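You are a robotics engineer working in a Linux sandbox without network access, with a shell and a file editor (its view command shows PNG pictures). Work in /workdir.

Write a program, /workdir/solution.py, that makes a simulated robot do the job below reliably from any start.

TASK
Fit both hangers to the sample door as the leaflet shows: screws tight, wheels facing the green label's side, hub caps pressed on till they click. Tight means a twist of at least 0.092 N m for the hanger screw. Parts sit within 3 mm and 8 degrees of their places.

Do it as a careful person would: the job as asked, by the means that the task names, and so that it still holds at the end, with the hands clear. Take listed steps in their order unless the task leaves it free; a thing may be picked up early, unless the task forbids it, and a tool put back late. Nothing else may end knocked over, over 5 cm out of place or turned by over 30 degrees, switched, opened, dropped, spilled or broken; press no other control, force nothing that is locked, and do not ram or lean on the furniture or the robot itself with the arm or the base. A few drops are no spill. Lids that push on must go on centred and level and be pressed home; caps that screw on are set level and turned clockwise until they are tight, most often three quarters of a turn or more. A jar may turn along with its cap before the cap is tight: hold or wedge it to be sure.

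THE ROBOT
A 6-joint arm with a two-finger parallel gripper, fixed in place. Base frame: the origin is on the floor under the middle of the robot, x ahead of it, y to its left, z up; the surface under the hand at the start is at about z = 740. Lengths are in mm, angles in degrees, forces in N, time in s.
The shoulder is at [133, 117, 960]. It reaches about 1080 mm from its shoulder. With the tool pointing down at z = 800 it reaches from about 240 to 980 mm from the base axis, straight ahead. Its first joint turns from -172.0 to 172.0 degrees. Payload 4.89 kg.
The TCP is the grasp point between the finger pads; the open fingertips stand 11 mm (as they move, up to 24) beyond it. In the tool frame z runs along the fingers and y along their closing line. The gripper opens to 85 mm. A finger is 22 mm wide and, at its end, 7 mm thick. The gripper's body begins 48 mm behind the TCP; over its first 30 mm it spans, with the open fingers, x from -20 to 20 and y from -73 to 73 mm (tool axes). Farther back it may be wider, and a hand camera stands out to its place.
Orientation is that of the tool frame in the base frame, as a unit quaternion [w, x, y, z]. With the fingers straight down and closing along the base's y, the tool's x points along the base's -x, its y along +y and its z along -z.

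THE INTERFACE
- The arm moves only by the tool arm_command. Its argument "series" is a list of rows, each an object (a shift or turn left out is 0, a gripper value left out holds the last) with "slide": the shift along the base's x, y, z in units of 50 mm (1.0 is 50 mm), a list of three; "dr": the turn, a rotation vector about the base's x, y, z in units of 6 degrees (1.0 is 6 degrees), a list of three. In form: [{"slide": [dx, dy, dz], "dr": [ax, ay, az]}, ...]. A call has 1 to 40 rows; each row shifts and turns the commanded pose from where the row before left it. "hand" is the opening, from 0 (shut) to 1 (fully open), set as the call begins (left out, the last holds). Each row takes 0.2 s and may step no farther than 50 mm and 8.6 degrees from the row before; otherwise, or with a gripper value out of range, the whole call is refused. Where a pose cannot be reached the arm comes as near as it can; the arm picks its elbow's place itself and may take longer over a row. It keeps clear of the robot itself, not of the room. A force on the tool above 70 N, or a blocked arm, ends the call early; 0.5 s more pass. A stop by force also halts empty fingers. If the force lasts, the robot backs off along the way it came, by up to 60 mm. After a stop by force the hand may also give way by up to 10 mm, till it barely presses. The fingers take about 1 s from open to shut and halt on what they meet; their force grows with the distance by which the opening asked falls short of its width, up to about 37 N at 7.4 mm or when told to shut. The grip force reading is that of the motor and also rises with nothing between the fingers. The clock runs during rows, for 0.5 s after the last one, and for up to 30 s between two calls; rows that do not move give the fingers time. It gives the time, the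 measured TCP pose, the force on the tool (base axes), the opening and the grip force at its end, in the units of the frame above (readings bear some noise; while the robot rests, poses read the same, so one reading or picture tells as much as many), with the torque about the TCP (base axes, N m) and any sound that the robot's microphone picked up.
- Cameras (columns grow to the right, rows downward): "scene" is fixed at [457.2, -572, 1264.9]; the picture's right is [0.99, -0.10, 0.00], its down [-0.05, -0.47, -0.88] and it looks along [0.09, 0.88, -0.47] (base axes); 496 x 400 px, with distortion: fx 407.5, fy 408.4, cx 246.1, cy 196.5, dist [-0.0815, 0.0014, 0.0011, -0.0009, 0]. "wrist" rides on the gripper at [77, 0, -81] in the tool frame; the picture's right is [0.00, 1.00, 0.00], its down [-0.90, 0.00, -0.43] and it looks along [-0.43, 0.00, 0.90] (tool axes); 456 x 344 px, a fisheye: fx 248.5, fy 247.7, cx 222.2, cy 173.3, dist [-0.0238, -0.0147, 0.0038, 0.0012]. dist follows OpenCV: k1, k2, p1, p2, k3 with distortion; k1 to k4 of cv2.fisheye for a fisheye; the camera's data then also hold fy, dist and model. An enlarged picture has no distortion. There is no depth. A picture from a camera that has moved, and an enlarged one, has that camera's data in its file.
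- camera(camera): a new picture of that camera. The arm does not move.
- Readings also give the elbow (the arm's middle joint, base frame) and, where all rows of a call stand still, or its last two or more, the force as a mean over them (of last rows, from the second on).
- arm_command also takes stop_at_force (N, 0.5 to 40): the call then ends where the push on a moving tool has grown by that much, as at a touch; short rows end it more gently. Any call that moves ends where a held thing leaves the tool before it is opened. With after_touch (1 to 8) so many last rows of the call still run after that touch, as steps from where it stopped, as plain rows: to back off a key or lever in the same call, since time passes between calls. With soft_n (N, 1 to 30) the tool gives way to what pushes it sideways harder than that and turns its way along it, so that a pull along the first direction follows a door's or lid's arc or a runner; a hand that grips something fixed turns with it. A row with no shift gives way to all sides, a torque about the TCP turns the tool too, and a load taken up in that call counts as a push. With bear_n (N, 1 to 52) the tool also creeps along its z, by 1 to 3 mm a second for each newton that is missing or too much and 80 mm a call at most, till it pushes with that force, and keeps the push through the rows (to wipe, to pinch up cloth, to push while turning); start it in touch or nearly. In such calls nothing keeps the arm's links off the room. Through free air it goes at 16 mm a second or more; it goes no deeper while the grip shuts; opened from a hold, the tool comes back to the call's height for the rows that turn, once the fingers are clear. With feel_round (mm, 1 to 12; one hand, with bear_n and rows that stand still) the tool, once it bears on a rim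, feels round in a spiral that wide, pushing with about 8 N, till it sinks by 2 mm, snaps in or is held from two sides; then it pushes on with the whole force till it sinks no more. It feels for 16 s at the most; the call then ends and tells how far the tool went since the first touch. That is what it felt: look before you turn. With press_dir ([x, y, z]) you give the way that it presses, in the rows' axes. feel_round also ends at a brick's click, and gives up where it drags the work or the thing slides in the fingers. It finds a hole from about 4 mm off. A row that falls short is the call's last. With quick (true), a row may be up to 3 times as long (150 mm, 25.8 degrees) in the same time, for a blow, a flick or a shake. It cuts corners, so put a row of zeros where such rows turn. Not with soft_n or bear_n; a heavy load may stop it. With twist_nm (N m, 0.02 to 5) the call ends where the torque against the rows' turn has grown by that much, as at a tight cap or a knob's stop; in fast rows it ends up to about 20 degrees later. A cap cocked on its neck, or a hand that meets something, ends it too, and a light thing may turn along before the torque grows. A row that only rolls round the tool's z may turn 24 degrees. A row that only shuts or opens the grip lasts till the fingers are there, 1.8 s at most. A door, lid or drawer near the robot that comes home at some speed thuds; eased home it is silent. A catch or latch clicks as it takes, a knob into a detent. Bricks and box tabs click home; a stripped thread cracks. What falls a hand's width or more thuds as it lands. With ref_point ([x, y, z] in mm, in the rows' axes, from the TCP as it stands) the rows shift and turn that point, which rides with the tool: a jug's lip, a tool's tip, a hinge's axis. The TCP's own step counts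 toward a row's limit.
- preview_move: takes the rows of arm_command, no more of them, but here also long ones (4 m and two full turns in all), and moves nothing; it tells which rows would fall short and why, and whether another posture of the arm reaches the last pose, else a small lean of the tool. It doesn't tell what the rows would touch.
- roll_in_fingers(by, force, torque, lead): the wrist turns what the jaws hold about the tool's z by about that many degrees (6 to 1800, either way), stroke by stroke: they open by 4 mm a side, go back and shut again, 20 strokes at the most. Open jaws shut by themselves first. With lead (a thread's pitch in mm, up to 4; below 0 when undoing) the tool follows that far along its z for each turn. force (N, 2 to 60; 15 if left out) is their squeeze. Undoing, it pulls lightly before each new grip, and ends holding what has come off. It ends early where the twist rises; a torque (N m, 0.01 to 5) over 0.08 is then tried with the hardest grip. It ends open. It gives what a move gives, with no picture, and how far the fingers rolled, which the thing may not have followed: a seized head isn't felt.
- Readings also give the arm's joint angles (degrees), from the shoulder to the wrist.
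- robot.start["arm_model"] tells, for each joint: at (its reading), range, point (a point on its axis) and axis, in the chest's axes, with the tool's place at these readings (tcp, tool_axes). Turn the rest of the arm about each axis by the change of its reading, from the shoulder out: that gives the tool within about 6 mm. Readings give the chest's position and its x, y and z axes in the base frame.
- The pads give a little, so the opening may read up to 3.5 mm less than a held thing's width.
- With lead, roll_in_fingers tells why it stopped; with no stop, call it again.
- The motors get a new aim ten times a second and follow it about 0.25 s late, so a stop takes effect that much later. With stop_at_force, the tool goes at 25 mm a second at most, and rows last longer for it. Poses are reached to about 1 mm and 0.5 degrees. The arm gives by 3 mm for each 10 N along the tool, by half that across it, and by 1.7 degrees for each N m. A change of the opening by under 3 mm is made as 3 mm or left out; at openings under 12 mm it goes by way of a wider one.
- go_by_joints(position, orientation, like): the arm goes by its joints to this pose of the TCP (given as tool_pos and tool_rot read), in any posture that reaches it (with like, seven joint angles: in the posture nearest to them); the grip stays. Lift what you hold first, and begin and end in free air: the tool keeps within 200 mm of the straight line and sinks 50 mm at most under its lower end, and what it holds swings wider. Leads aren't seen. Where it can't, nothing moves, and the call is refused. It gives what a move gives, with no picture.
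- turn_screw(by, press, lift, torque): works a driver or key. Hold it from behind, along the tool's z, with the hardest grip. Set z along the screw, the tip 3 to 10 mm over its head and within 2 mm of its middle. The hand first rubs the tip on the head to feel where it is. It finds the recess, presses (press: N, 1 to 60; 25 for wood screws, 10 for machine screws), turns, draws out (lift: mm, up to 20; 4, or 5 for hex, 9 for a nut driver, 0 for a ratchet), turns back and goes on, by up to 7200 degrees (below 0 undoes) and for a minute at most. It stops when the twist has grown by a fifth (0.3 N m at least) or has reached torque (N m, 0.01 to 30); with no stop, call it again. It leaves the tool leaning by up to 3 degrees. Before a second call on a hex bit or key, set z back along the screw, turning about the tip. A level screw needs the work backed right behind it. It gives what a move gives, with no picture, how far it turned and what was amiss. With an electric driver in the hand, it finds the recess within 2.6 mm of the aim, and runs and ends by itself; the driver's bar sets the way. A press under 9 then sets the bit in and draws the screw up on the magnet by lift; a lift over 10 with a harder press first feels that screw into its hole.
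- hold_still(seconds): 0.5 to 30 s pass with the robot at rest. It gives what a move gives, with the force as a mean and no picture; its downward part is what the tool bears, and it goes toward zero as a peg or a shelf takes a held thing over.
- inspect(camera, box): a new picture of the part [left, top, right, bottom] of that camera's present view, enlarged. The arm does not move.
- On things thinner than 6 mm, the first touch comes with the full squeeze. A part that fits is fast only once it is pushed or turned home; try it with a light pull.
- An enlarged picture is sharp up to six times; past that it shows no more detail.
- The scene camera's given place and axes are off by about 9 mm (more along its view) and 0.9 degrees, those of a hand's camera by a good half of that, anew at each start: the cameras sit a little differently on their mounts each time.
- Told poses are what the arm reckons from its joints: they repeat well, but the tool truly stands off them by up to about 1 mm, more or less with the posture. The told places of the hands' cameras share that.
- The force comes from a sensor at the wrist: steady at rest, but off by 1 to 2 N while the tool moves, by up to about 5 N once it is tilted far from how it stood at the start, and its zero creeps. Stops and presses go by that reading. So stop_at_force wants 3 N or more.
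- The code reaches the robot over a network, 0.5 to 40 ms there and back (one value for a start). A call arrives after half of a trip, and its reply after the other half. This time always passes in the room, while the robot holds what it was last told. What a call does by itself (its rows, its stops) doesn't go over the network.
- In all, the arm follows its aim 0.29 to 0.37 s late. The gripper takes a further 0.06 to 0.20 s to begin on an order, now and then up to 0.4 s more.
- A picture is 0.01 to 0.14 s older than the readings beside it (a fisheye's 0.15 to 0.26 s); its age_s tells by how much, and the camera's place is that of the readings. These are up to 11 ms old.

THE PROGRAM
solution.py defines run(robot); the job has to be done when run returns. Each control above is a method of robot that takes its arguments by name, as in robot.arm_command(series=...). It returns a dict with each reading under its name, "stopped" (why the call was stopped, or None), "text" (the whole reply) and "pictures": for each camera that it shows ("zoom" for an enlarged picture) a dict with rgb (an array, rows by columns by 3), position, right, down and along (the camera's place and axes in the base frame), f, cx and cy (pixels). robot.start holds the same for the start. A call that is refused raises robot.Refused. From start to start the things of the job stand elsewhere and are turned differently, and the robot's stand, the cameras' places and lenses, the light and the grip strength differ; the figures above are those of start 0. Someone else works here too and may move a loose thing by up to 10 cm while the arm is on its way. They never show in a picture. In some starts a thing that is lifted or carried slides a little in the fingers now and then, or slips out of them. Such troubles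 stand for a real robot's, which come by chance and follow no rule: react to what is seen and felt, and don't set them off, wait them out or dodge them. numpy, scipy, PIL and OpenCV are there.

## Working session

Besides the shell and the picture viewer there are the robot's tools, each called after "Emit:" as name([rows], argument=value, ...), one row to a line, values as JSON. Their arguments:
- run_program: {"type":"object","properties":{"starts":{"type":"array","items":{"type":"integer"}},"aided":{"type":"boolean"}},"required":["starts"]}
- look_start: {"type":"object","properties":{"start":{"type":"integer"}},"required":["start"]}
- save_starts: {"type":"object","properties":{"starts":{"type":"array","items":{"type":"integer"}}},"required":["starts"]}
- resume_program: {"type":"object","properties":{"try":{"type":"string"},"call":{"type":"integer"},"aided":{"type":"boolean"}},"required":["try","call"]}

Start 0 reads:
time: 0.0
tool_pos: [446.7, -84.4, 1041.3]
tool_rot: [-0.001, 0.0, 1.0, 0.0]
contact_force: [0.0, 0.0, 0.0]
torque: [0.0, 0.0, 0.0]
opening: 85.1
gripper_force: 0.1
joint angles: [-32.0, -14.9, 0.0, 117.8, 102.8, 90.1, -32.0]
elbow: [-29.1, 64.0, 1371.1]
chest position: [0.0, 0.1, 960.1]
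chest axes: [[1.0, 0.0, 0.0], [0.0, 1.0, 0.0], [0.0, 0.0, 1.0]]
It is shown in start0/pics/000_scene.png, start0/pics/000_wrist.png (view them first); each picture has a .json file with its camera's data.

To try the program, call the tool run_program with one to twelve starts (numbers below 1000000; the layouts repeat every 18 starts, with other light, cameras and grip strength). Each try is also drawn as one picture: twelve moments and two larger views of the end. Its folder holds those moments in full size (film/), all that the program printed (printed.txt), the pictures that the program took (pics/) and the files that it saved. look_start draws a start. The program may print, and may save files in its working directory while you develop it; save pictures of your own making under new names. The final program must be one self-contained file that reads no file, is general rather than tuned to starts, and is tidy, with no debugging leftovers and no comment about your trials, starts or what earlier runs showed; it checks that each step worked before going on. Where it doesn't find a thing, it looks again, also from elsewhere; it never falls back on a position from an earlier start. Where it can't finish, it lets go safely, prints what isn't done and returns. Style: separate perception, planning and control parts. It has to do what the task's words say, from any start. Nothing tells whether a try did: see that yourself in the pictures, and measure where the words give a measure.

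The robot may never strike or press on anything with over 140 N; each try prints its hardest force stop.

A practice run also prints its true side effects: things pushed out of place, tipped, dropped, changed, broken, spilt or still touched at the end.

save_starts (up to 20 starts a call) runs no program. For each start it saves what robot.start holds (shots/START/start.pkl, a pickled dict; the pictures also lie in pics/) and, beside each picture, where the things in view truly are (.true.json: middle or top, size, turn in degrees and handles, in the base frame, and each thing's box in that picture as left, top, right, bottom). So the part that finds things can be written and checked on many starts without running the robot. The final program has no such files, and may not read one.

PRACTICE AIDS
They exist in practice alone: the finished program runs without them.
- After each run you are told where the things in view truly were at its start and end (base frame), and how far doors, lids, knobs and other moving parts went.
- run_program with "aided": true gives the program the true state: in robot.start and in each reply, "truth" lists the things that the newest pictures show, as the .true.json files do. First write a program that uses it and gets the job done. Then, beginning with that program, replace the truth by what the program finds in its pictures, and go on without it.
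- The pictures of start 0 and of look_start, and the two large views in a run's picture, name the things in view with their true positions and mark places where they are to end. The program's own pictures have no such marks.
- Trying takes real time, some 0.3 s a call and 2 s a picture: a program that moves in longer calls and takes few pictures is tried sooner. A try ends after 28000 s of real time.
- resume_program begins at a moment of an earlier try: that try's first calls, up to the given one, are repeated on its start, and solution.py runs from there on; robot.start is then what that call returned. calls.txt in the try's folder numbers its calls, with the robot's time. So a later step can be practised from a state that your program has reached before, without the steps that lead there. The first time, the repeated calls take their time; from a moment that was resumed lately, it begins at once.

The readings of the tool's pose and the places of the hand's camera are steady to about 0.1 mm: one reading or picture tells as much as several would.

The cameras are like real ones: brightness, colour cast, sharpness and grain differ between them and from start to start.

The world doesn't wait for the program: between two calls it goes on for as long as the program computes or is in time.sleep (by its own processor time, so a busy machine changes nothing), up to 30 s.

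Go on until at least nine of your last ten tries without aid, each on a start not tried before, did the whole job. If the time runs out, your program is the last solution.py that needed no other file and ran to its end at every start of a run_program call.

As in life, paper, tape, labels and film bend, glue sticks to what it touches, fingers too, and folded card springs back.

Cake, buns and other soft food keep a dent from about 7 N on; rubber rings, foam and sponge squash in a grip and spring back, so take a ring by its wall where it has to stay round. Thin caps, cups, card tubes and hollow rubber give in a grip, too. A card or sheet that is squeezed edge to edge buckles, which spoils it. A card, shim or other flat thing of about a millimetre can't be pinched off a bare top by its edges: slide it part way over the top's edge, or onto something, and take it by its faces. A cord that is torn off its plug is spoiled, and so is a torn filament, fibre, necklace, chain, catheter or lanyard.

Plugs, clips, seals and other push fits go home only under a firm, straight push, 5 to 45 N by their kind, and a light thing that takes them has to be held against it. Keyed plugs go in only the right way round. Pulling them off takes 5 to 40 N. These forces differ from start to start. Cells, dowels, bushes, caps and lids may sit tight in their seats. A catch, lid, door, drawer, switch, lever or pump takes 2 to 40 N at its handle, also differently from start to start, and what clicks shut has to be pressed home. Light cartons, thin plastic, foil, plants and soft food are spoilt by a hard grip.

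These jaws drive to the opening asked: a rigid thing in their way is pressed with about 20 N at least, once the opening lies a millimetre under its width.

```bash
cd /workdir; ls -laR . | head -50; cat start0/pics/*.json; nproc; free -g; python3 -V; pip list 2>/dev/null
```

```text
.:
total 16
drwxr-xr-x  4 agent agent 4096 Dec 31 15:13 .
drwxr-xr-x 22 root  root  4096 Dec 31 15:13 ..
drwxr-xr-x  2 agent agent 4096 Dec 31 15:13 pics
drwxr-xr-x  3 agent agent 4096 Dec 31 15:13 start0

./pics:
total 8
drwxr-xr-x 2 agent agent 4096 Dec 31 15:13 .
drwxr-xr-x 4 agent agent 4096 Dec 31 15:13 ..

./start0:
total 12
drwxr-xr-x 3 agent agent 4096 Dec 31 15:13 .
drwxr-xr-x 4 agent agent 4096 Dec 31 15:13 ..
drwxr-xr-x 2 agent agent 4096 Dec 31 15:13 pics

./start0/pics:
total 504
drwxr-xr-x 2 agent agent   4096 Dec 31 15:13 .
drwxr-xr-x 3 agent agent   4096 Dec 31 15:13 ..
-rw-r--r-- 1 agent agent    276 Jan  1  1970 000_scene.json
-rw-r--r-- 1 agent agent 262773 Jan  1  1970 000_scene.png
-rw-r--r-- 1 agent agent    270 Jan  1  1970 000_wrist.json
-rw-r--r-- 1 agent agent 231203 Jan  1  1970 000_wrist.png
{"position": [457.2, -572.0, 1264.9], "right": [0.9948, -0.1014, 0.0], "down": [-0.0474, -0.4654, -0.8838], "along": [0.0897, 0.8793, -0.4678], "f": 407.5, "cx": 246.1, "cy": 196.5, "fy": 408.4, "dist": [-0.0815, 0.0014, 0.0011, -0.0009, 0], "model": "radial", "age_s": 0.078}{"position": [369.2, -83.9, 1121.9], "right": [0.0003, 1.0, -0.0001], "down": [0.904, -0.0002, 0.4277], "along": [0.4277, -0.0001, -0.904], "f": 248.5, "cx": 222.2, "cy": 173.3, "fy": 247.7, "dist": [-0.0238, -0.0147, 0.0038, 0.0012], "model": "fisheye", "age_s": 0.193}2
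               total        used        free      shared  buff/cache   available
Mem:               3           0           3           0           0           3
Swap:              0           0           0
Python 3.13.15
```

View /workdir/start0/pics/000_scene.png

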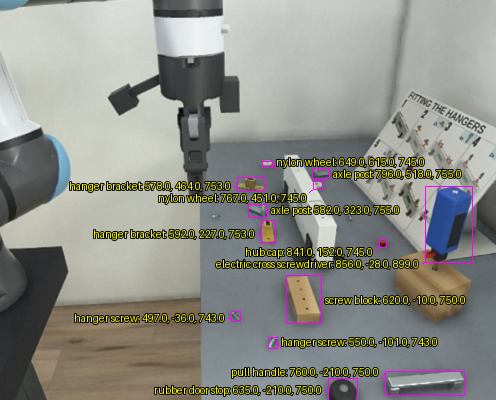

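View /workdir/start0/pics/000_wrist.png

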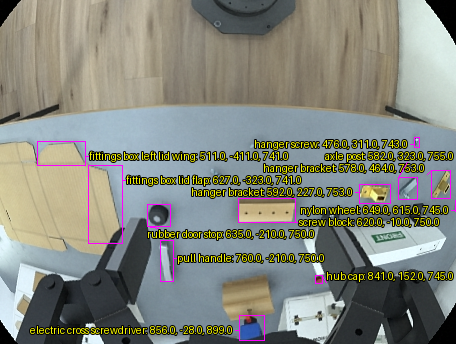

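Emit:
save_starts(starts=[0,1,2,3,4,5,6,7,8,9,10,11,12,13,14,15,16,17])

```text
shots/0: start.pkl, pics/000_scene.true.json, pics/000_wrist.true.json
shots/1: start.pkl, pics/000_scene.true.json, pics/000_wrist.true.json
shots/2: start.pkl, pics/000_scene.true.json, pics/000_wrist.true.json
shots/3: start.pkl, pics/000_scene.true.json, pics/000_wrist.true.json
shots/4: start.pkl, pics/000_scene.true.json, pics/000_wrist.true.json
shots/5: start.pkl, pics/000_scene.true.json, pics/000_wrist.true.json
shots/6: start.pkl, pics/000_scene.true.json, pics/000_wrist.true.json
shots/7: start.pkl, pics/000_scene.true.json, pics/000_wrist.true.json
shots/8: start.pkl, pics/000_scene.true.json, pics/000_wrist.true.json
shots/9: start.pkl, pics/000_scene.true.json, pics/000_wrist.true.json
shots/10: start.pkl, pics/000_scene.true.json, pics/000_wrist.true.json
shots/11: start.pkl, pics/000_scene.true.json, pics/000_wrist.true.json
shots/12: start.pkl, pics/000_scene.true.json, pics/000_wrist.true.json
shots/13: start.pkl, pics/000_scene.true.json, pics/000_wrist.true.json
shots/14: start.pkl, pics/000_scene.true.json, pics/000_wrist.true.json
shots/15: start.pkl, pics/000_scene.true.json, pics/000_wrist.true.json
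shots/16: start.pkl, pics/000_scene.true.json, pics/000_wrist.true.json
shots/17: start.pkl, pics/000_scene.true.json, pics/000_wrist.true.json
```

Emit:
look_start(start=1)

```text
time: 0.0
tool_pos: [522.9, 156.8, 1032.5]
tool_rot: [0.0, 0.0, 1.0, 0.0]
contact_force: [0.0, 0.0, 0.0]
torque: [0.0, 0.0, 0.0]
opening: 85.1
gripper_force: 0.1
joint angles: [2.8, -0.8, 0.0, 107.1, 106.3, 90.0, 2.8]
elbow: [53.9, 7.0, 1385.1]
chest position: [-0.1, -0.1, 959.9]
chest axes: [[1.0, 0.0, 0.0], [0.0, 1.0, 0.0], [0.0, 0.0, 1.0]]
pictures: runs/002_start1/pics/000_scene.png, runs/002_start1/pics/000_wrist.png
```

```bash
cd /workdir; cat shots/0/pics/000_scene.true.json; echo; cat shots/0/pics/000_wrist.true.json; echo; python3 -c "
import pickle
d=pickle.load(open('shots/0/start.pkl','rb'))
for k,v in d.items():
    if k=='pictures':
        for c,p in v.items(): print(c,{a:b for a,b in p.items() if a!='rgb'})
    else: print(k,v)
"; ls shots/0/pics; python3 -c "import cv2,scipy,numpy,PIL;print(cv2.__version__,scipy.__version__,numpy.__version__,PIL.__version__)"; python3 -c "import matplotlib"; python3 -c "import torch"; python3 -c "import sklearn"; which gcc g++
```

```text
{"time_s": 0.0, "things": [{"name": "hanger bracket", "centre": [578.0, 464.0, 753.0], "size": [76.0, 26.0, 27.0], "yaw": 155.0, "tilt": 0, "foot_top_z": [740.0, 767.0], "box": [237, 177, 264, 191]}, {"name": "axle post", "centre": [796.0, 518.0, 755.0], "size": [19.0, 54.0, 30.0], "yaw": 99.0, "tilt": 0, "foot_top_z": [740.0, 770.0], "box": [312, 168, 329, 178]}, {"name": "nylon wheel", "centre": [649.0, 615.0, 745.0], "size": [34.0, 34.0, 10.0], "yaw": -91.0, "tilt": 0, "foot_top_z": [740.0, 750.0], "box": [262, 161, 272, 167]}, {"name": "hanger bracket", "centre": [592.0, 227.0, 753.0], "size": [76.0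, 26.0, 27.0], "yaw": -94.0, "tilt": 0, "foot_top_z": [740.0, 767.0], "box": [261, 220, 275, 243]}, {"name": "axle post", "centre": [582.0, 323.0, 755.0], "size": [19.0, 54.0, 30.0], "yaw": -138.0, "tilt": 0, "foot_top_z": [740.0, 770.0], "box": [248, 204, 267, 217]}, {"name": "nylon wheel", "centre": [767.0, 451.0, 745.0], "size": [34.0, 34.0, 10.0], "yaw": 10.0, "tilt": 0, "foot_top_z": [740.0, 750.0], "box": [313, 181, 322, 189]}, {"name": "hanger screw", "centre": [497.0, -36.0, 743.0], "size": [9.0, 9.0, 20.0], "yaw": -115.0, "tilt": 81, "foot_top_z": [736.0, 750.0], "box": [231, 311, 240, 321]}, {"name": "hanger screw", "centre": [476.0, 311.0, 743.0], "size": [9.0, 9.0, 20.0], "yaw": 75.0, "tilt": 81, "foot_top_z": [736.0, 750.0]}, {"name": "hanger screw", "centre": [550.0, -101.0, 743.0], "size": [9.0, 9.0, 20.0], "yaw": 173.0, "tilt": 81, "foot_top_z": [736.0, 750.0], "box": [268, 337, 277, 348]}, {"name": "hub cap", "centre": [841.0, 152.0, 745.0], "size": [16.0, 16.0, 11.0], "yaw": 164.0, "tilt": 0, "foot_top_z": [740.0, 751.0], "box": [379, 239, 386, 247]}, {"name": "screw block", "centre": [620.0, -10.0, 750.0], "size": [100.0, 40.0, 20.0], "yaw": -90.0, "tilt": 0, "foot_top_z": [740.0, 760.0], "box": [286, 275, 321, 323]}, {"name": "rubber door stop", "centre": [635.0, -210.0, 750.0], "size": [38.0, 38.0, 21.0], "yaw": -90.0, "tilt": 0, "foot_top_z": [740.0, 761.0], "box": [328, 378, 357, 408]}, {"name": "fittings box lid flap", "centre": [627.0, -323.0, 741.0], "handles": [[627.0, -310.0, 741.0]], "moves": "turns", "axis": [1.0, 0.0, 0.0], "pivot": [627.0, -343.0, 741.0], "now": 0.0, "shut_open": [90.0, 0.0]}, {"name": "electric cross screwdriver", "centre": [856.0, -28.0, 899.0], "size": [42.0, 42.0, 134.0], "yaw": -73.0, "tilt": 0, "foot_top_z": [832.0,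 966.0], "box": [425, 186, 472, 262]}, {"name": "pull handle", "centre": [760.0, -210.0, 750.0], "size": [112.0, 16.0, 21.0], "yaw": -2.0, "tilt": 0, "foot_top_z": [740.0, 761.0], "box": [385, 371, 464, 395]}, {"name": "fittings box left lid wing", "centre": [511.0, -411.0, 741.0], "handles": [[497.0, -400.0, 741.0]], "moves": "turns", "axis": [0.0, 1.0, 0.0], "pivot": [530.0, -414.0, 741.0], "now": 0.0, "shut_open": [90.0, 0.0]}]}
{"time_s": 0.0, "things": [{"name": "hanger bracket", "centre": [578.0, 464.0, 753.0], "size": [76.0, 26.0, 27.0], "yaw": 155.0, "tilt": 0, "foot_top_z": [740.0, 767.0], "box": [431, 170, 450, 198]}, {"name": "axle post", "centre": [796.0, 518.0, 755.0], "size": [19.0, 54.0, 30.0], "yaw": 99.0, "tilt": 0, "foot_top_z": [740.0, 770.0]}, {"name": "nylon wheel", "centre": [649.0, 615.0, 745.0], "size": [34.0, 34.0, 10.0], "yaw": -91.0, "tilt": 0, "foot_top_z": [740.0, 750.0], "box": [455, 200, 463, 211]}, {"name": "hanger bracket", "centre": [592.0, 227.0, 753.0], "size": [76.0, 26.0, 27.0], "yaw": -94.0, "tilt": 0, "foot_top_z": [740.0, 767.0], "box": [359, 184, 390, 203]}, {"name": "axle post", "centre": [582.0, 323.0, 755.0], "size": [19.0, 54.0, 30.0], "yaw": -138.0, "tilt": 0, "foot_top_z": [740.0, 770.0], "box": [398, 177, 417, 199]}, {"name": "nylon wheel", "centre": [767.0, 451.0, 745.0], "size": [34.0, 34.0, 10.0], "yaw": 10.0, "tilt": 0, "foot_top_z": [740.0, 750.0]}, {"name": "hanger screw", "centre": [497.0, -36.0, 743.0], "size": [9.0, 9.0, 20.0], "yaw": -115.0, "tilt": 81, "foot_top_z": [736.0, 750.0]}, {"name": "hanger screw", "centre": [476.0, 311.0, 743.0], "size": [9.0, 9.0, 20.0], "yaw": 75.0, "tilt": 81, "foot_top_z": [736.0, 750.0], "box": [414, 137, 419, 147]}, {"name": "hanger screw", "centre": [550.0, -101.0, 743.0], "size":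 [9.0, 9.0, 20.0], "yaw": 173.0, "tilt": 81, "foot_top_z": [736.0, 750.0]}, {"name": "hub cap", "centre": [841.0, 152.0, 745.0], "size": [16.0, 16.0, 11.0], "yaw": 164.0, "tilt": 0, "foot_top_z": [740.0, 751.0], "box": [315, 275, 322, 283]}, {"name": "screw block", "centre": [620.0, -10.0, 750.0], "size": [100.0, 40.0, 20.0], "yaw": -90.0, "tilt": 0, "foot_top_z": [740.0, 760.0], "box": [238, 198, 295, 222]}, {"name": "rubber door stop", "centre": [635.0, -210.0, 750.0], "size": [38.0, 38.0, 21.0], "yaw": -90.0, "tilt": 0, "foot_top_z": [740.0, 761.0], "box": [147, 204, 170, 226]}, {"name": "fittings box lid flap", "centre": [627.0, -323.0, 741.0], "handles": [[627.0, -310.0, 741.0]], "moves": "turns", "axis": [1.0, 0.0, 0.0], "pivot": [627.0, -343.0, 741.0], "now": 0.0, "shut_open": [90.0, 0.0], "box": [88, 165, 122, 243]}, {"name": "electric cross screwdriver", "centre": [856.0, -28.0, 899.0], "size": [42.0, 42.0, 134.0], "yaw": -73.0, "tilt": 0, "foot_top_z": [832.0, 966.0], "box": [239, 315, 264, 340]}, {"name": "pull handle", "centre": [760.0, -210.0, 750.0], "size": [112.0, 16.0, 21.0], "yaw": -2.0, "tilt": 0, "foot_top_z": [740.0, 761.0], "box": [160, 240, 173, 281]}, {"name": "fittings box left lid wing", "centre": [511.0, -411.0, 741.0], "handles": [[497.0, -400.0, 741.0]], "moves": "turns", "axis": [0.0, 1.0, 0.0], "pivot": [530.0, -414.0, 741.0], "now": 0.0, "shut_open": [90.0, 0.0], "box": [37, 141, 85, 165]}]}
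stopped None
text time: 0.0
tool_pos: [446.7, -84.4, 1041.3]
tool_rot: [-0.001, 0.0, 1.0, 0.0]
contact_force: [0.0, 0.0, 0.0]
torque: [0.0, 0.0, 0.0]
opening: 85.1
gripper_force: 0.1
joint angles: [-32.0, -14.9, 0.0, 117.8, 102.8, 90.1, -32.0]
elbow: [-29.1, 64.0, 1371.1]
chest position: [0.0, 0.1, 960.1]
chest axes: [[1.0, 0.0, 0.0], [0.0, 1.0, 0.0], [0.0, 0.0, 1.0]]
time 0.0
tool_pos [446.7, -84.4, 1041.3]
tool_rot [-0.001, 0.0, 1.0, 0.0]
contact_force [0.0, 0.0, 0.0]
torque [0.0, 0.0, 0.0]
opening 85.1
gripper_force 0.1
joint angles [-32.0, -14.9, 0.0, 117.8, 102.8, 90.1, -32.0]
elbow [-29.1, 64.0, 1371.1]
chest position [0.0, 0.1, 960.1]
chest axes [[1.0, 0.0, 0.0], [0.0, 1.0, 0.0], [0.0, 0.0, 1.0]]
scene {'position': array([ 457.2, -572. , 1264.9]), 'right': array([ 0.9948, -0.1014,  0.    ]), 'down': array([-0.0474, -0.4654, -0.8838]), 'along': array([ 0.0897,  0.8793, -0.4678]), 'f': 407.5, 'cx': 246.1, 'cy': 196.5, 'fy': 408.4, 'dist': array([-0.0815,  0.0014,  0.0011, -0.0009,  0.    ]), 'model': 'radial', 'age_s': 0.078}
wrist {'position': array([ 369.2,  -83.9, 1121.9]), 'right': array([ 3.e-04,  1.e+00, -1.e-04]), 'down': array([ 9.040e-01, -2.000e-04,  4.277e-01]), 'along': array([ 4.277e-01, -1.000e-04, -9.040e-01]), 'f': 248.5, 'cx': 222.2, 'cy': 173.3, 'fy': 247.7, 'dist': array([-0.0238, -0.0147,  0.0038,  0.0012]), 'model': 'fisheye', 'age_s': 0.193}
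arm_model {'at': [-32.05, -14.91, 0.0, 117.76, 102.77, 90.06, -32.01], 'range': [[-170.0, 170.0], [-95.0, 112.0], [0.0, 0.0], [2.0, 164.0], [-66.0, 273.0], [-170.0, 170.0], [-175.0, 175.0]], 'point': [[60.0, 0.0, 0.0], [133.2, 117.0, 0.0], [133.2, 117.0, 0.0], [-29.0, 64.0, 410.7], [295.0, -138.8, 323.5], [362.3, -31.2, 323.5], [446.9, -84.3, 223.3]], 'axis': [[0.0, 0.0, 1.0], [0.5307, 0.8476, 0.0], [0.0, 0.0, 0.0], [0.5307, 0.8476, 0.0], [-0.5307, -0.8476, 0.0], [-0.8476, 0.5307, 0.0014], [-0.0018, -0.0002, -1.0]], 'slides': [False, False, False, False, False, False, False], 'tcp': [446.7, -84.3, 81.3], 'tool_axes': [[-1.0, 0.0007, 0.0018], [0.0007, 1.0, -0.0002], [-0.0018, -0.0002, -1.0]]}
000_scene.json
000_scene.png
000_scene.true.json
000_wrist.json
000_wrist.png
000_wrist.true.json
4.12.0 1.16.1 2.3.5 12.3.0Traceback (most recent call last):
  File "<string>", line 1, in <module>
    import matplotlib
ModuleNotFoundError: No module named 'matplotlib'
Traceback (most recent call last):
  File "<string>", line 1, in <module>
    import torch
ModuleNotFoundError: No module named 'torch'
Traceback (most recent call last):
  File "<string>", line 1, in <module>
    import sklearn
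ModuleNotFoundError: No module named 'sklearn'
which: no gcc in (/usr/local/sbin:/usr/local/bin:/usr/sbin:/usr/bin:/sbin:/bin)
which: no g++ in (/usr/local/sbin:/usr/local/bin:/usr/sbin:/usr/bin:/sbin:/bin)
```

View /workdir/runs/002_start1/pics/000_scene.png

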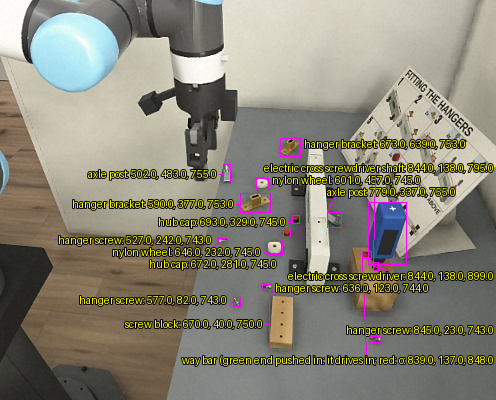

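View /workdir/runs/002_start1/pics/000_wrist.png

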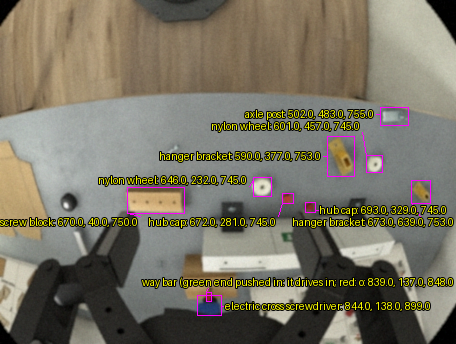

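```bash
cd /workdir; python3 -c "
import json
for s in range(18):
    seen={}
    for c in ['scene','wrist']:
        for t in json.load(open(f'shots/{s}/pics/000_{c}.true.json'))['things']:
            seen[(t['name'],tuple(t.get('centre',t.get('top',[]))))]=t
    print('---',s)
    for k,t in sorted(seen.items()):
        if 'fittings' in k[0]: continue
        if s<3: print({a:b for a,b in t.items() if a!='box'})
        else: print(' ',t['name'][:32],t.get('centre'),t.get('yaw'),t.get('tilt'), end=';')
    print()
"
python3 -c "
import cv2,numpy as np
ims=[cv2.imread(f'/workdir/shots/{s}/pics/000_scene.png') for s in range(18)]
ims=[cv2.resize(i,(496,400)) for i in ims]
cv2.imwrite('/tmp/a.png',np.vstack([np.hstack(ims[i*3:i*3+3]) for i in range(3)]))
cv2.imwrite('/tmp/b.png',np.vstack([np.hstack(ims[i*3:i*3+3]) for i in range(3,6)]))
"
```

```text
--- 0
{'name': 'axle post', 'centre': [582.0, 323.0, 755.0], 'size': [19.0, 54.0, 30.0], 'yaw': -138.0, 'tilt': 0, 'foot_top_z': [740.0, 770.0]}
{'name': 'axle post', 'centre': [796.0, 518.0, 755.0], 'size': [19.0, 54.0, 30.0], 'yaw': 99.0, 'tilt': 0, 'foot_top_z': [740.0, 770.0]}
{'name': 'electric cross screwdriver', 'centre': [856.0, -28.0, 899.0], 'size': [42.0, 42.0, 134.0], 'yaw': -73.0, 'tilt': 0, 'foot_top_z': [832.0, 966.0]}
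{'name': 'hanger bracket', 'centre': [578.0, 464.0, 753.0], 'size': [76.0, 26.0, 27.0], 'yaw': 155.0, 'tilt': 0, 'foot_top_z': [740.0, 767.0]}
{'name': 'hanger bracket', 'centre': [592.0, 227.0, 753.0], 'size': [76.0, 26.0, 27.0], 'yaw': -94.0, 'tilt': 0, 'foot_top_z': [740.0, 767.0]}
{'name': 'hanger screw', 'centre': [476.0, 311.0, 743.0], 'size': [9.0, 9.0, 20.0], 'yaw': 75.0, 'tilt': 81, 'foot_top_z': [736.0, 750.0]}
{'name': 'hanger screw', 'centre': [497.0, -36.0, 743.0], 'size': [9.0, 9.0, 20.0], 'yaw': -115.0, 'tilt': 81, 'foot_top_z': [736.0, 750.0]}
{'name': 'hanger screw', 'centre': [550.0, -101.0, 743.0], 'size': [9.0, 9.0, 20.0], 'yaw': 173.0, 'tilt': 81, 'foot_top_z': [736.0, 750.0]}
{'name': 'hub cap', 'centre': [841.0, 152.0, 745.0], 'size': [16.0, 16.0, 11.0], 'yaw': 164.0, 'tilt': 0, 'foot_top_z': [740.0, 751.0]}
{'name': 'nylon wheel', 'centre': [649.0, 615.0, 745.0], 'size': [34.0, 34.0, 10.0], 'yaw': -91.0, 'tilt': 0, 'foot_top_z': [740.0, 750.0]}
{'name': 'nylon wheel', 'centre': [767.0, 451.0, 745.0], 'size': [34.0, 34.0, 10.0], 'yaw': 10.0, 'tilt': 0, 'foot_top_z': [740.0, 750.0]}
{'name': 'pull handle', 'centre': [760.0, -210.0, 750.0], 'size': [112.0, 16.0, 21.0], 'yaw': -2.0, 'tilt': 0, 'foot_top_z': [740.0, 761.0]}
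{'name': 'rubber door stop', 'centre': [635.0, -210.0, 750.0], 'size': [38.0, 38.0, 21.0], 'yaw': -90.0, 'tilt': 0, 'foot_top_z': [740.0, 761.0]}
{'name': 'screw block', 'centre': [620.0, -10.0, 750.0], 'size': [100.0, 40.0, 20.0], 'yaw': -90.0, 'tilt': 0, 'foot_top_z': [740.0, 760.0]}

--- 1
{'name': 'axle post', 'centre': [502.0, 483.0, 755.0], 'size': [19.0, 54.0, 30.0], 'yaw': 8.0, 'tilt': 0, 'foot_top_z': [740.0, 770.0]}
{'name': 'axle post', 'centre': [779.0, 337.0, 755.0], 'size': [19.0, 54.0, 30.0], 'yaw': -132.0, 'tilt': 0, 'foot_top_z': [740.0, 770.0]}
{'name': 'electric cross screwdriver', 'centre': [844.0, 138.0, 899.0], 'size': [42.0, 42.0, 134.0], 'yaw': -86.0, 'tilt': 0, 'foot_top_z': [832.0, 966.0]}
{'name': 'electric cross screwdriver shaft', 'centre': [844.0, 138.0, 795.0], 'moves': 'turns', 'axis': [-0.01, 0.0, 1.0], 'pivot': [845.0, 138.0, 746.0], 'now': -0.0, 'shut_open': [0.0, 360.0]}
{'name': 'hanger bracket', 'centre': [590.0, 377.0, 753.0], 'size': [76.0, 26.0, 27.0], 'yaw': -145.0, 'tilt': 0, 'foot_top_z': [740.0, 767.0]}
{'name': 'hanger bracket', 'centre': [673.0, 639.0, 753.0], 'size': [76.0, 26.0, 27.0], 'yaw': 60.0, 'tilt': 0, 'foot_top_z': [740.0, 767.0]}
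{'name': 'hanger screw', 'centre': [527.0, 242.0, 743.0], 'size': [9.0, 9.0, 20.0], 'yaw': 82.0, 'tilt': 81, 'foot_top_z': [736.0, 750.0]}
{'name': 'hanger screw', 'centre': [577.0, 82.0, 743.0], 'size': [9.0, 9.0, 20.0], 'yaw': -178.0, 'tilt': 81, 'foot_top_z': [736.0, 750.0]}
{'name': 'hanger screw', 'centre': [636.0, 123.0, 744.0], 'size': [9.0, 9.0, 20.0], 'yaw': -175.0, 'tilt': 81, 'foot_top_z': [737.0, 750.0]}
{'name': 'hanger screw', 'centre': [845.0, 23.0, 743.0], 'size': [9.0, 9.0, 20.0], 'yaw': 108.0, 'tilt': 81, 'foot_top_z': [736.0, 750.0]}
{'name': 'hub cap', 'centre': [672.0, 281.0, 745.0], 'size': [16.0, 16.0, 11.0], 'yaw': -19.0, 'tilt': 0, 'foot_top_z': [740.0, 751.0]}
{'name': 'hub cap', 'centre': [693.0, 329.0, 745.0], 'size': [16.0, 16.0, 11.0], 'yaw': 100.0, 'tilt': 0, 'foot_top_z': [740.0, 751.0]}
{'name': 'nylon wheel', 'centre': [601.0, 457.0, 745.0], 'size': [34.0, 34.0, 10.0], 'yaw': -41.0, 'tilt': 0, 'foot_top_z': [740.0, 750.0]}
{'name': 'nylon wheel', 'centre': [646.0, 232.0, 745.0], 'size': [34.0, 34.0, 10.0], 'yaw': -78.0, 'tilt': 0, 'foot_top_z': [740.0, 750.0]}
{'name': 'screw block', 'centre': [670.0, 40.0, 750.0], 'size': [100.0, 40.0, 20.0], 'yaw': -90.0, 'tilt': 0, 'foot_top_z': [740.0, 760.0]}
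{'name': 'way bar (green end pushed in: it drives in; red: o', 'centre': [839.0, 137.0, 848.0], 'moves': 'slides', 'axis': [-1.0, -0.07, -0.01], 'now': 5.0, 'shut_open': [-5.0, 5.0]}

--- 2
{'name': 'axle post', 'centre': [509.0, 154.0, 755.0], 'size': [19.0, 54.0, 30.0], 'yaw': 47.0, 'tilt': 0, 'foot_top_z': [740.0, 770.0]}
{'name': 'axle post', 'centre': [670.0, 418.0, 755.0], 'size': [19.0, 54.0, 30.0], 'yaw': 43.0, 'tilt': 0, 'foot_top_z': [740.0, 770.0]}
{'name': 'electric cross screwdriver', 'centre': [749.0, -76.0, 899.0], 'size': [42.0, 42.0, 134.0], 'yaw': -105.0, 'tilt': 0, 'foot_top_z': [832.0, 966.0]}
{'name': 'hanger bracket', 'centre': [555.0, 429.0, 753.0], 'size': [76.0, 26.0, 27.0], 'yaw': 4.0, 'tilt': 0, 'foot_top_z': [740.0, 767.0]}
{'name': 'hanger bracket', 'centre': [620.0, 513.0, 753.0], 'size': [76.0, 26.0, 27.0], 'yaw': -60.0, 'tilt': 0, 'foot_top_z': [740.0, 767.0]}
{'name': 'hanger screw', 'centre': [384.0, 55.0, 743.0], 'size': [9.0, 9.0, 20.0], 'yaw': 45.0, 'tilt': 81, 'foot_top_z': [736.0, 750.0]}
{'name': 'hanger screw', 'centre': [409.0, 87.0, 743.0], 'size': [9.0, 9.0, 20.0], 'yaw': 139.0, 'tilt': 81, 'foot_top_z': [736.0, 750.0]}
{'name': 'hanger screw', 'centre': [449.0, 111.0, 744.0], 'size': [9.0, 9.0, 20.0], 'yaw': -75.0, 'tilt': 81, 'foot_top_z': [737.0, 750.0]}
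{'name': 'hub cap', 'centre': [376.0, 253.0, 745.0], 'size': [16.0, 16.0, 11.0], 'yaw': -39.0, 'tilt': 0, 'foot_top_z': [740.0, 751.0]}
{'name': 'hub cap', 'centre': [513.0, 31.0, 745.0], 'size': [16.0, 16.0, 11.0], 'yaw': -68.0, 'tilt': 0, 'foot_top_z': [740.0, 751.0]}
{'name': 'nylon wheel', 'centre': [405.0, -31.0, 745.0], 'size': [34.0, 34.0, 10.0], 'yaw': 131.0, 'tilt': 0, 'foot_top_z': [740.0, 750.0]}
{'name': 'pull handle', 'centre': [660.0, -260.0, 750.0], 'size': [112.0, 16.0, 21.0], 'yaw': -2.0, 'tilt': 0, 'foot_top_z': [740.0, 761.0]}
{'name': 'rubber door stop', 'centre': [535.0, -260.0, 750.0], 'size': [38.0, 38.0, 21.0], 'yaw': -90.0, 'tilt': 0, 'foot_top_z': [740.0, 761.0]}
{'name': 'screw block', 'centre': [520.0, -60.0, 750.0], 'size': [100.0, 40.0, 20.0], 'yaw': -90.0, 'tilt': 0, 'foot_top_z': [740.0, 760.0]}
{'name': 'tool block', 'centre': [750.0, -76.0, 775.0], 'size': [105.0, 70.0, 70.0], 'yaw': -105.0, 'tilt': 0, 'foot_top_z': [740.0, 810.0]}
{'name': 'way bar (green end pushed in: it drives in; red: o', 'centre': [744.0, -74.0, 848.0], 'moves': 'slides', 'axis': [-0.97, 0.26, -0.01], 'now': 5.0, 'shut_open': [-5.0, 5.0]}

--- 3
  axle post [581.0, 395.0, 755.0] 73.0 0;  axle post [682.0, 557.0, 755.0] 96.0 0;  hanger bracket [646.0, 269.0, 753.0] 80.0 0;  hanger bracket [832.0, 405.0, 753.0] -67.0 0;  hanger screw [567.0, 201.0, 743.0] -174.0 81;  hanger screw [579.0, 306.0, 743.0] -115.0 81;  hanger screw [590.0, 143.0, 743.0] 70.0 81;  hanger screw [610.0, 34.0, 743.0] 123.0 81;  hub cap [517.0, 135.0, 745.0] 73.0 0;  hub cap [646.0, 382.0, 745.0] -36.0 0;  nylon wheel [564.0, 47.0, 745.0] 156.0 0;  nylon wheel [736.0, 505.0, 745.0] -74.0 0;
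--- 4
  axle post [734.0, 713.0, 755.0] -119.0 0;  axle post [761.0, 619.0, 755.0] 131.0 0;  electric cross screwdriver [731.0, 109.0, 899.0] -69.0 0;  hanger bracket [590.0, 541.0, 753.0] 106.0 0;  hanger bracket [595.0, 662.0, 753.0] 77.0 0;  hanger screw [473.0, 327.0, 743.0] -113.0 81;  hanger screw [480.0, 284.0, 743.0] 63.0 81;  hub cap [501.0, 111.0, 745.0] -163.0 0;  hub cap [522.0, 201.0, 745.0] -86.0 0;  nylon wheel [544.0, 295.0, 745.0] -4.0 0;  nylon wheel [581.0, 390.0, 745.0] 76.0 0;  pull handle [760.0, -60.0, 750.0] -2.0 0;  rubber door stop [635.0, -60.0, 750.0] -90.0 0;  tool block [732.0, 109.0, 775.0] -69.0 0;  way bar (green end pushed in: it [726.0, 107.0, 848.0] None None;
--- 5
  axle post [655.0, -238.0, 755.0] 2.0 0;  axle post [768.0, 2.0, 755.0] -130.0 0;  hanger bracket [859.0, -326.0, 753.0] -16.0 0;  hanger bracket [946.0, -264.0, 753.0] -26.0 0;  hanger screw [476.0, -387.0, 743.0] 84.0 81;  hanger screw [507.0, -230.0, 743.0] 136.0 81;  hanger screw [561.0, -306.0, 744.0] -131.0 81;  hanger screw [606.0, -403.0, 743.0] 118.0 81;  hub cap [445.0, -448.0, 745.0] 107.0 0;  hub cap [787.0, -141.0, 745.0] -62.0 0;  nylon wheel [697.0, -442.0, 745.0] 26.0 0;  nylon wheel [737.0, -85.0, 745.0] 68.0 0;
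--- 6
  axle post [459.0, 494.0, 755.0] -27.0 0;  axle post [693.0, 392.0, 755.0] -146.0 0;  electric cross screwdriver [755.0, 130.0, 899.0] -90.0 0;  hanger bracket [616.0, 705.0, 753.0] 135.0 0;  hanger bracket [710.0, 556.0, 753.0] 180.0 0;  hanger screw [479.0, 229.0, 743.0] 42.0 81;  hanger screw [630.0, 130.0, 743.0] -177.0 81;  hub cap [522.0, 53.0, 745.0] 163.0 0;  nylon wheel [477.0, 112.0, 745.0] 180.0 0;  nylon wheel [611.0, 611.0, 745.0] -48.0 0;  screw block [570.0, 90.0, 750.0] -90.0 0;  way bar (green end pushed in: it [750.0, 130.0, 848.0] None None;
--- 7
  axle post [456.0, 526.0, 755.0] 95.0 0;  axle post [577.0, 502.0, 755.0] 154.0 0;  hanger bracket [511.0, 450.0, 753.0] 84.0 0;  hanger bracket [660.0, 638.0, 753.0] 66.0 0;  hanger screw [485.0, 106.0, 743.0] 130.0 81;  hub cap [445.0, 481.0, 745.0] -174.0 0;  hub cap [626.0, -91.0, 745.0] 33.0 0;  nylon wheel [462.0, 224.0, 745.0] -77.0 0;  nylon wheel [546.0, 205.0, 745.0] -108.0 0;
--- 8
  axle post [508.0, 597.0, 755.0] -60.0 0;  axle post [583.0, 559.0, 755.0] 99.0 0;  hanger bracket [450.0, 670.0, 753.0] -17.0 0;  hanger bracket [519.0, 442.0, 753.0] 18.0 0;  hanger screw [508.0, 263.0, 743.0] 145.0 81;  hub cap [417.0, 326.0, 745.0] 108.0 0;  hub cap [591.0, 431.0, 745.0] -53.0 0;  nylon wheel [571.0, 363.0, 745.0] -82.0 0;
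--- 9
  axle post [587.0, 666.0, 755.0] 27.0 0;  axle post [603.0, 245.0, 755.0] -47.0 0;  hanger bracket [538.0, 383.0, 753.0] 30.0 0;  hanger bracket [676.0, 556.0, 753.0] -5.0 0;  hanger screw [523.0, 187.0, 743.0] 137.0 81;  hanger screw [595.0, 68.0, 743.0] -175.0 81;  hanger screw [625.0, 163.0, 743.0] -102.0 81;  hub cap [554.0, 119.0, 745.0] -59.0 0;  hub cap [784.0, 150.0, 745.0] 41.0 0;  nylon wheel [642.0, 333.0, 745.0] -104.0 0;  nylon wheel [698.0, 408.0, 745.0] 15.0 0;
--- 10
  axle post [441.0, 581.0, 755.0] -8.0 0;  axle post [621.0, 631.0, 755.0] 52.0 0;  hanger bracket [405.0, 429.0, 753.0] 107.0 0;  hanger bracket [513.0, 770.0, 753.0] 54.0 0;  hanger screw [447.0, 138.0, 743.0] 152.0 81;  hanger screw [467.0, 440.0, 743.0] 69.0 81;  hanger screw [472.0, 364.0, 743.0] -117.0 81;  hanger screw [473.0, 218.0, 743.0] 142.0 81;  hub cap [531.0, 360.0, 745.0] 108.0 0;  nylon wheel [427.0, 235.0, 745.0] 0.0 0;  nylon wheel [523.0, 453.0, 745.0] 68.0 0;
--- 11
  axle post [568.0, 296.0, 755.0] -89.0 0;  axle post [589.0, 644.0, 755.0] -126.0 0;  electric cross screwdriver [760.0, 157.0, 899.0] -83.0 0;  hanger bracket [540.0, 364.0, 753.0] 100.0 0;  hanger bracket [750.0, 686.0, 753.0] 125.0 0;  hanger screw [497.0, 174.0, 743.0] 129.0 81;  hanger screw [514.0, 46.0, 743.0] -136.0 81;  hanger screw [638.0, 9.0, 743.0] -33.0 81;  hub cap [500.0, 283.0, 745.0] 67.0 0;  hub cap [812.0, 372.0, 745.0] 97.0 0;  nylon wheel [498.0, 533.0, 745.0] -114.0 0;  nylon wheel [818.0, 509.0, 745.0] -17.0 0;  rubber door stop [635.0, -110.0, 750.0] -90.0 0;  screw block [620.0, 90.0, 750.0] -90.0 0;  tool block [762.0, 157.0, 775.0] -83.0 0;  way bar (green end pushed in: it [756.0, 156.0, 848.0] None None;
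--- 12
  axle post [619.0, 435.0, 755.0] 146.0 0;  axle post [659.0, 629.0, 755.0] 33.0 0;  electric cross screwdriver [781.0, 104.0, 899.0] -94.0 0;  hanger bracket [557.0, 718.0, 753.0] -105.0 0;  hanger bracket [724.0, 717.0, 753.0] 92.0 0;  hub cap [565.0, 449.0, 745.0] -173.0 0;  nylon wheel [473.0, 465.0, 745.0] 179.0 0;  nylon wheel [549.0, 180.0, 745.0] 145.0 0;  pull handle [760.0, -60.0, 750.0] -2.0 0;  rubber door stop [635.0, -60.0, 750.0] -90.0 0;  screw block [620.0, 140.0, 750.0] -90.0 0;  tool block [782.0, 104.0, 775.0] -94.0 0;  way bar (green end pushed in: it [776.0, 104.0, 848.0] None None;
--- 13
  axle post [662.0, -90.0, 755.0] -13.0 0;  axle post [742.0, -220.0, 755.0] 157.0 0;  electric cross screwdriver [684.0, -567.0, 899.0] -113.0 0;  hanger bracket [764.0, -50.0, 753.0] -60.0 0;  hanger bracket [872.0, -41.0, 753.0] 168.0 0;  hub cap [465.0, -406.0, 745.0] 5.0 0;  hub cap [536.0, -297.0, 745.0] -21.0 0;  nylon wheel [1005.0, -134.0, 745.0] -9.0 0;  screw block [538.0, -410.0, 750.0] -135.0 0;  way bar (green end pushed in: it [680.0, -565.0, 848.0] None None;
--- 14
  axle post [449.0, 713.0, 755.0] -79.0 0;  axle post [457.0, 578.0, 755.0] 78.0 0;  hanger bracket [629.0, 642.0, 753.0] -16.0 0;  hanger bracket [648.0, 725.0, 753.0] -52.0 0;  hub cap [473.0, 246.0, 745.0] 72.0 0;  hub cap [588.0, 328.0, 745.0] -145.0 0;  nylon wheel [512.0, 437.0, 745.0] 20.0 0;  nylon wheel [715.0, 401.0, 745.0] -180.0 0;
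--- 15
  axle post [463.0, 368.0, 755.0] -128.0 0;  axle post [691.0, 595.0, 755.0] 85.0 0;  electric cross screwdriver [687.0, -26.0, 899.0] -100.0 0;  hanger bracket [567.0, 610.0, 753.0] -110.0 0;  hanger bracket [692.0, 699.0, 753.0] -94.0 0;  hanger screw [483.0, 3.0, 743.0] 115.0 81;  hanger screw [505.0, 71.0, 743.0] 123.0 81;  hanger screw [517.0, -86.0, 743.0] 158.0 81;  hub cap [560.0, 538.0, 745.0] 65.0 0;  hub cap [583.0, 371.0, 745.0] 112.0 0;  nylon wheel [454.0, 222.0, 745.0] -26.0 0;  nylon wheel [520.0, 176.0, 745.0] 4.0 0;  rubber door stop [585.0, -160.0, 750.0] -90.0 0;  screw block [570.0, 40.0, 750.0] -90.0 0;  tool block [688.0, -27.0, 775.0] -100.0 0;  way bar (green end pushed in: it [682.0, -26.0, 848.0] None None;
--- 16
  axle post [530.0, 529.0, 755.0] -56.0 0;  axle post [594.0, 485.0, 755.0] 1.0 0;  hanger bracket [578.0, 621.0, 753.0] -15.0 0;  hanger bracket [718.0, 730.0, 753.0] 163.0 0;  hanger screw [554.0, 62.0, 743.0] 84.0 81;  hanger screw [605.0, 418.0, 743.0] 128.0 81;  hanger screw [626.0, 174.0, 743.0] 145.0 81;  hanger screw [660.0, 257.0, 743.0] -165.0 81;  hub cap [581.0, 276.0, 745.0] 99.0 0;  hub cap [582.0, 130.0, 745.0] 63.0 0;  nylon wheel [569.0, 196.0, 745.0] 176.0 0;  nylon wheel [791.0, 549.0, 745.0] 150.0 0;
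--- 17
  axle post [486.0, 400.0, 755.0] 25.0 0;  axle post [689.0, 413.0, 755.0] -172.0 0;  electric cross screwdriver [751.0, 104.0, 899.0] -61.0 0;  hanger bracket [418.0, 510.0, 753.0] -138.0 0;  hanger bracket [721.0, 628.0, 753.0] 35.0 0;  hanger screw [370.0, 197.0, 743.0] -164.0 81;  hub cap [379.0, 351.0, 745.0] -70.0 0;  hub cap [424.0, 269.0, 745.0] -133.0 0;  nylon wheel [474.0, 273.0, 745.0] -61.0 0;  nylon wheel [616.0, 587.0, 745.0] 11.0 0;  pull handle [660.0, -110.0, 750.0] -2.0 0;  rubber door stop [535.0, -110.0, 750.0] -90.0 0;  screw block [520.0, 90.0, 750.0] -90.0 0;  tool block [752.0, 104.0, 775.0] -61.0 0;  way bar (green end pushed in: it [747.0, 101.0, 848.0] None None;
```

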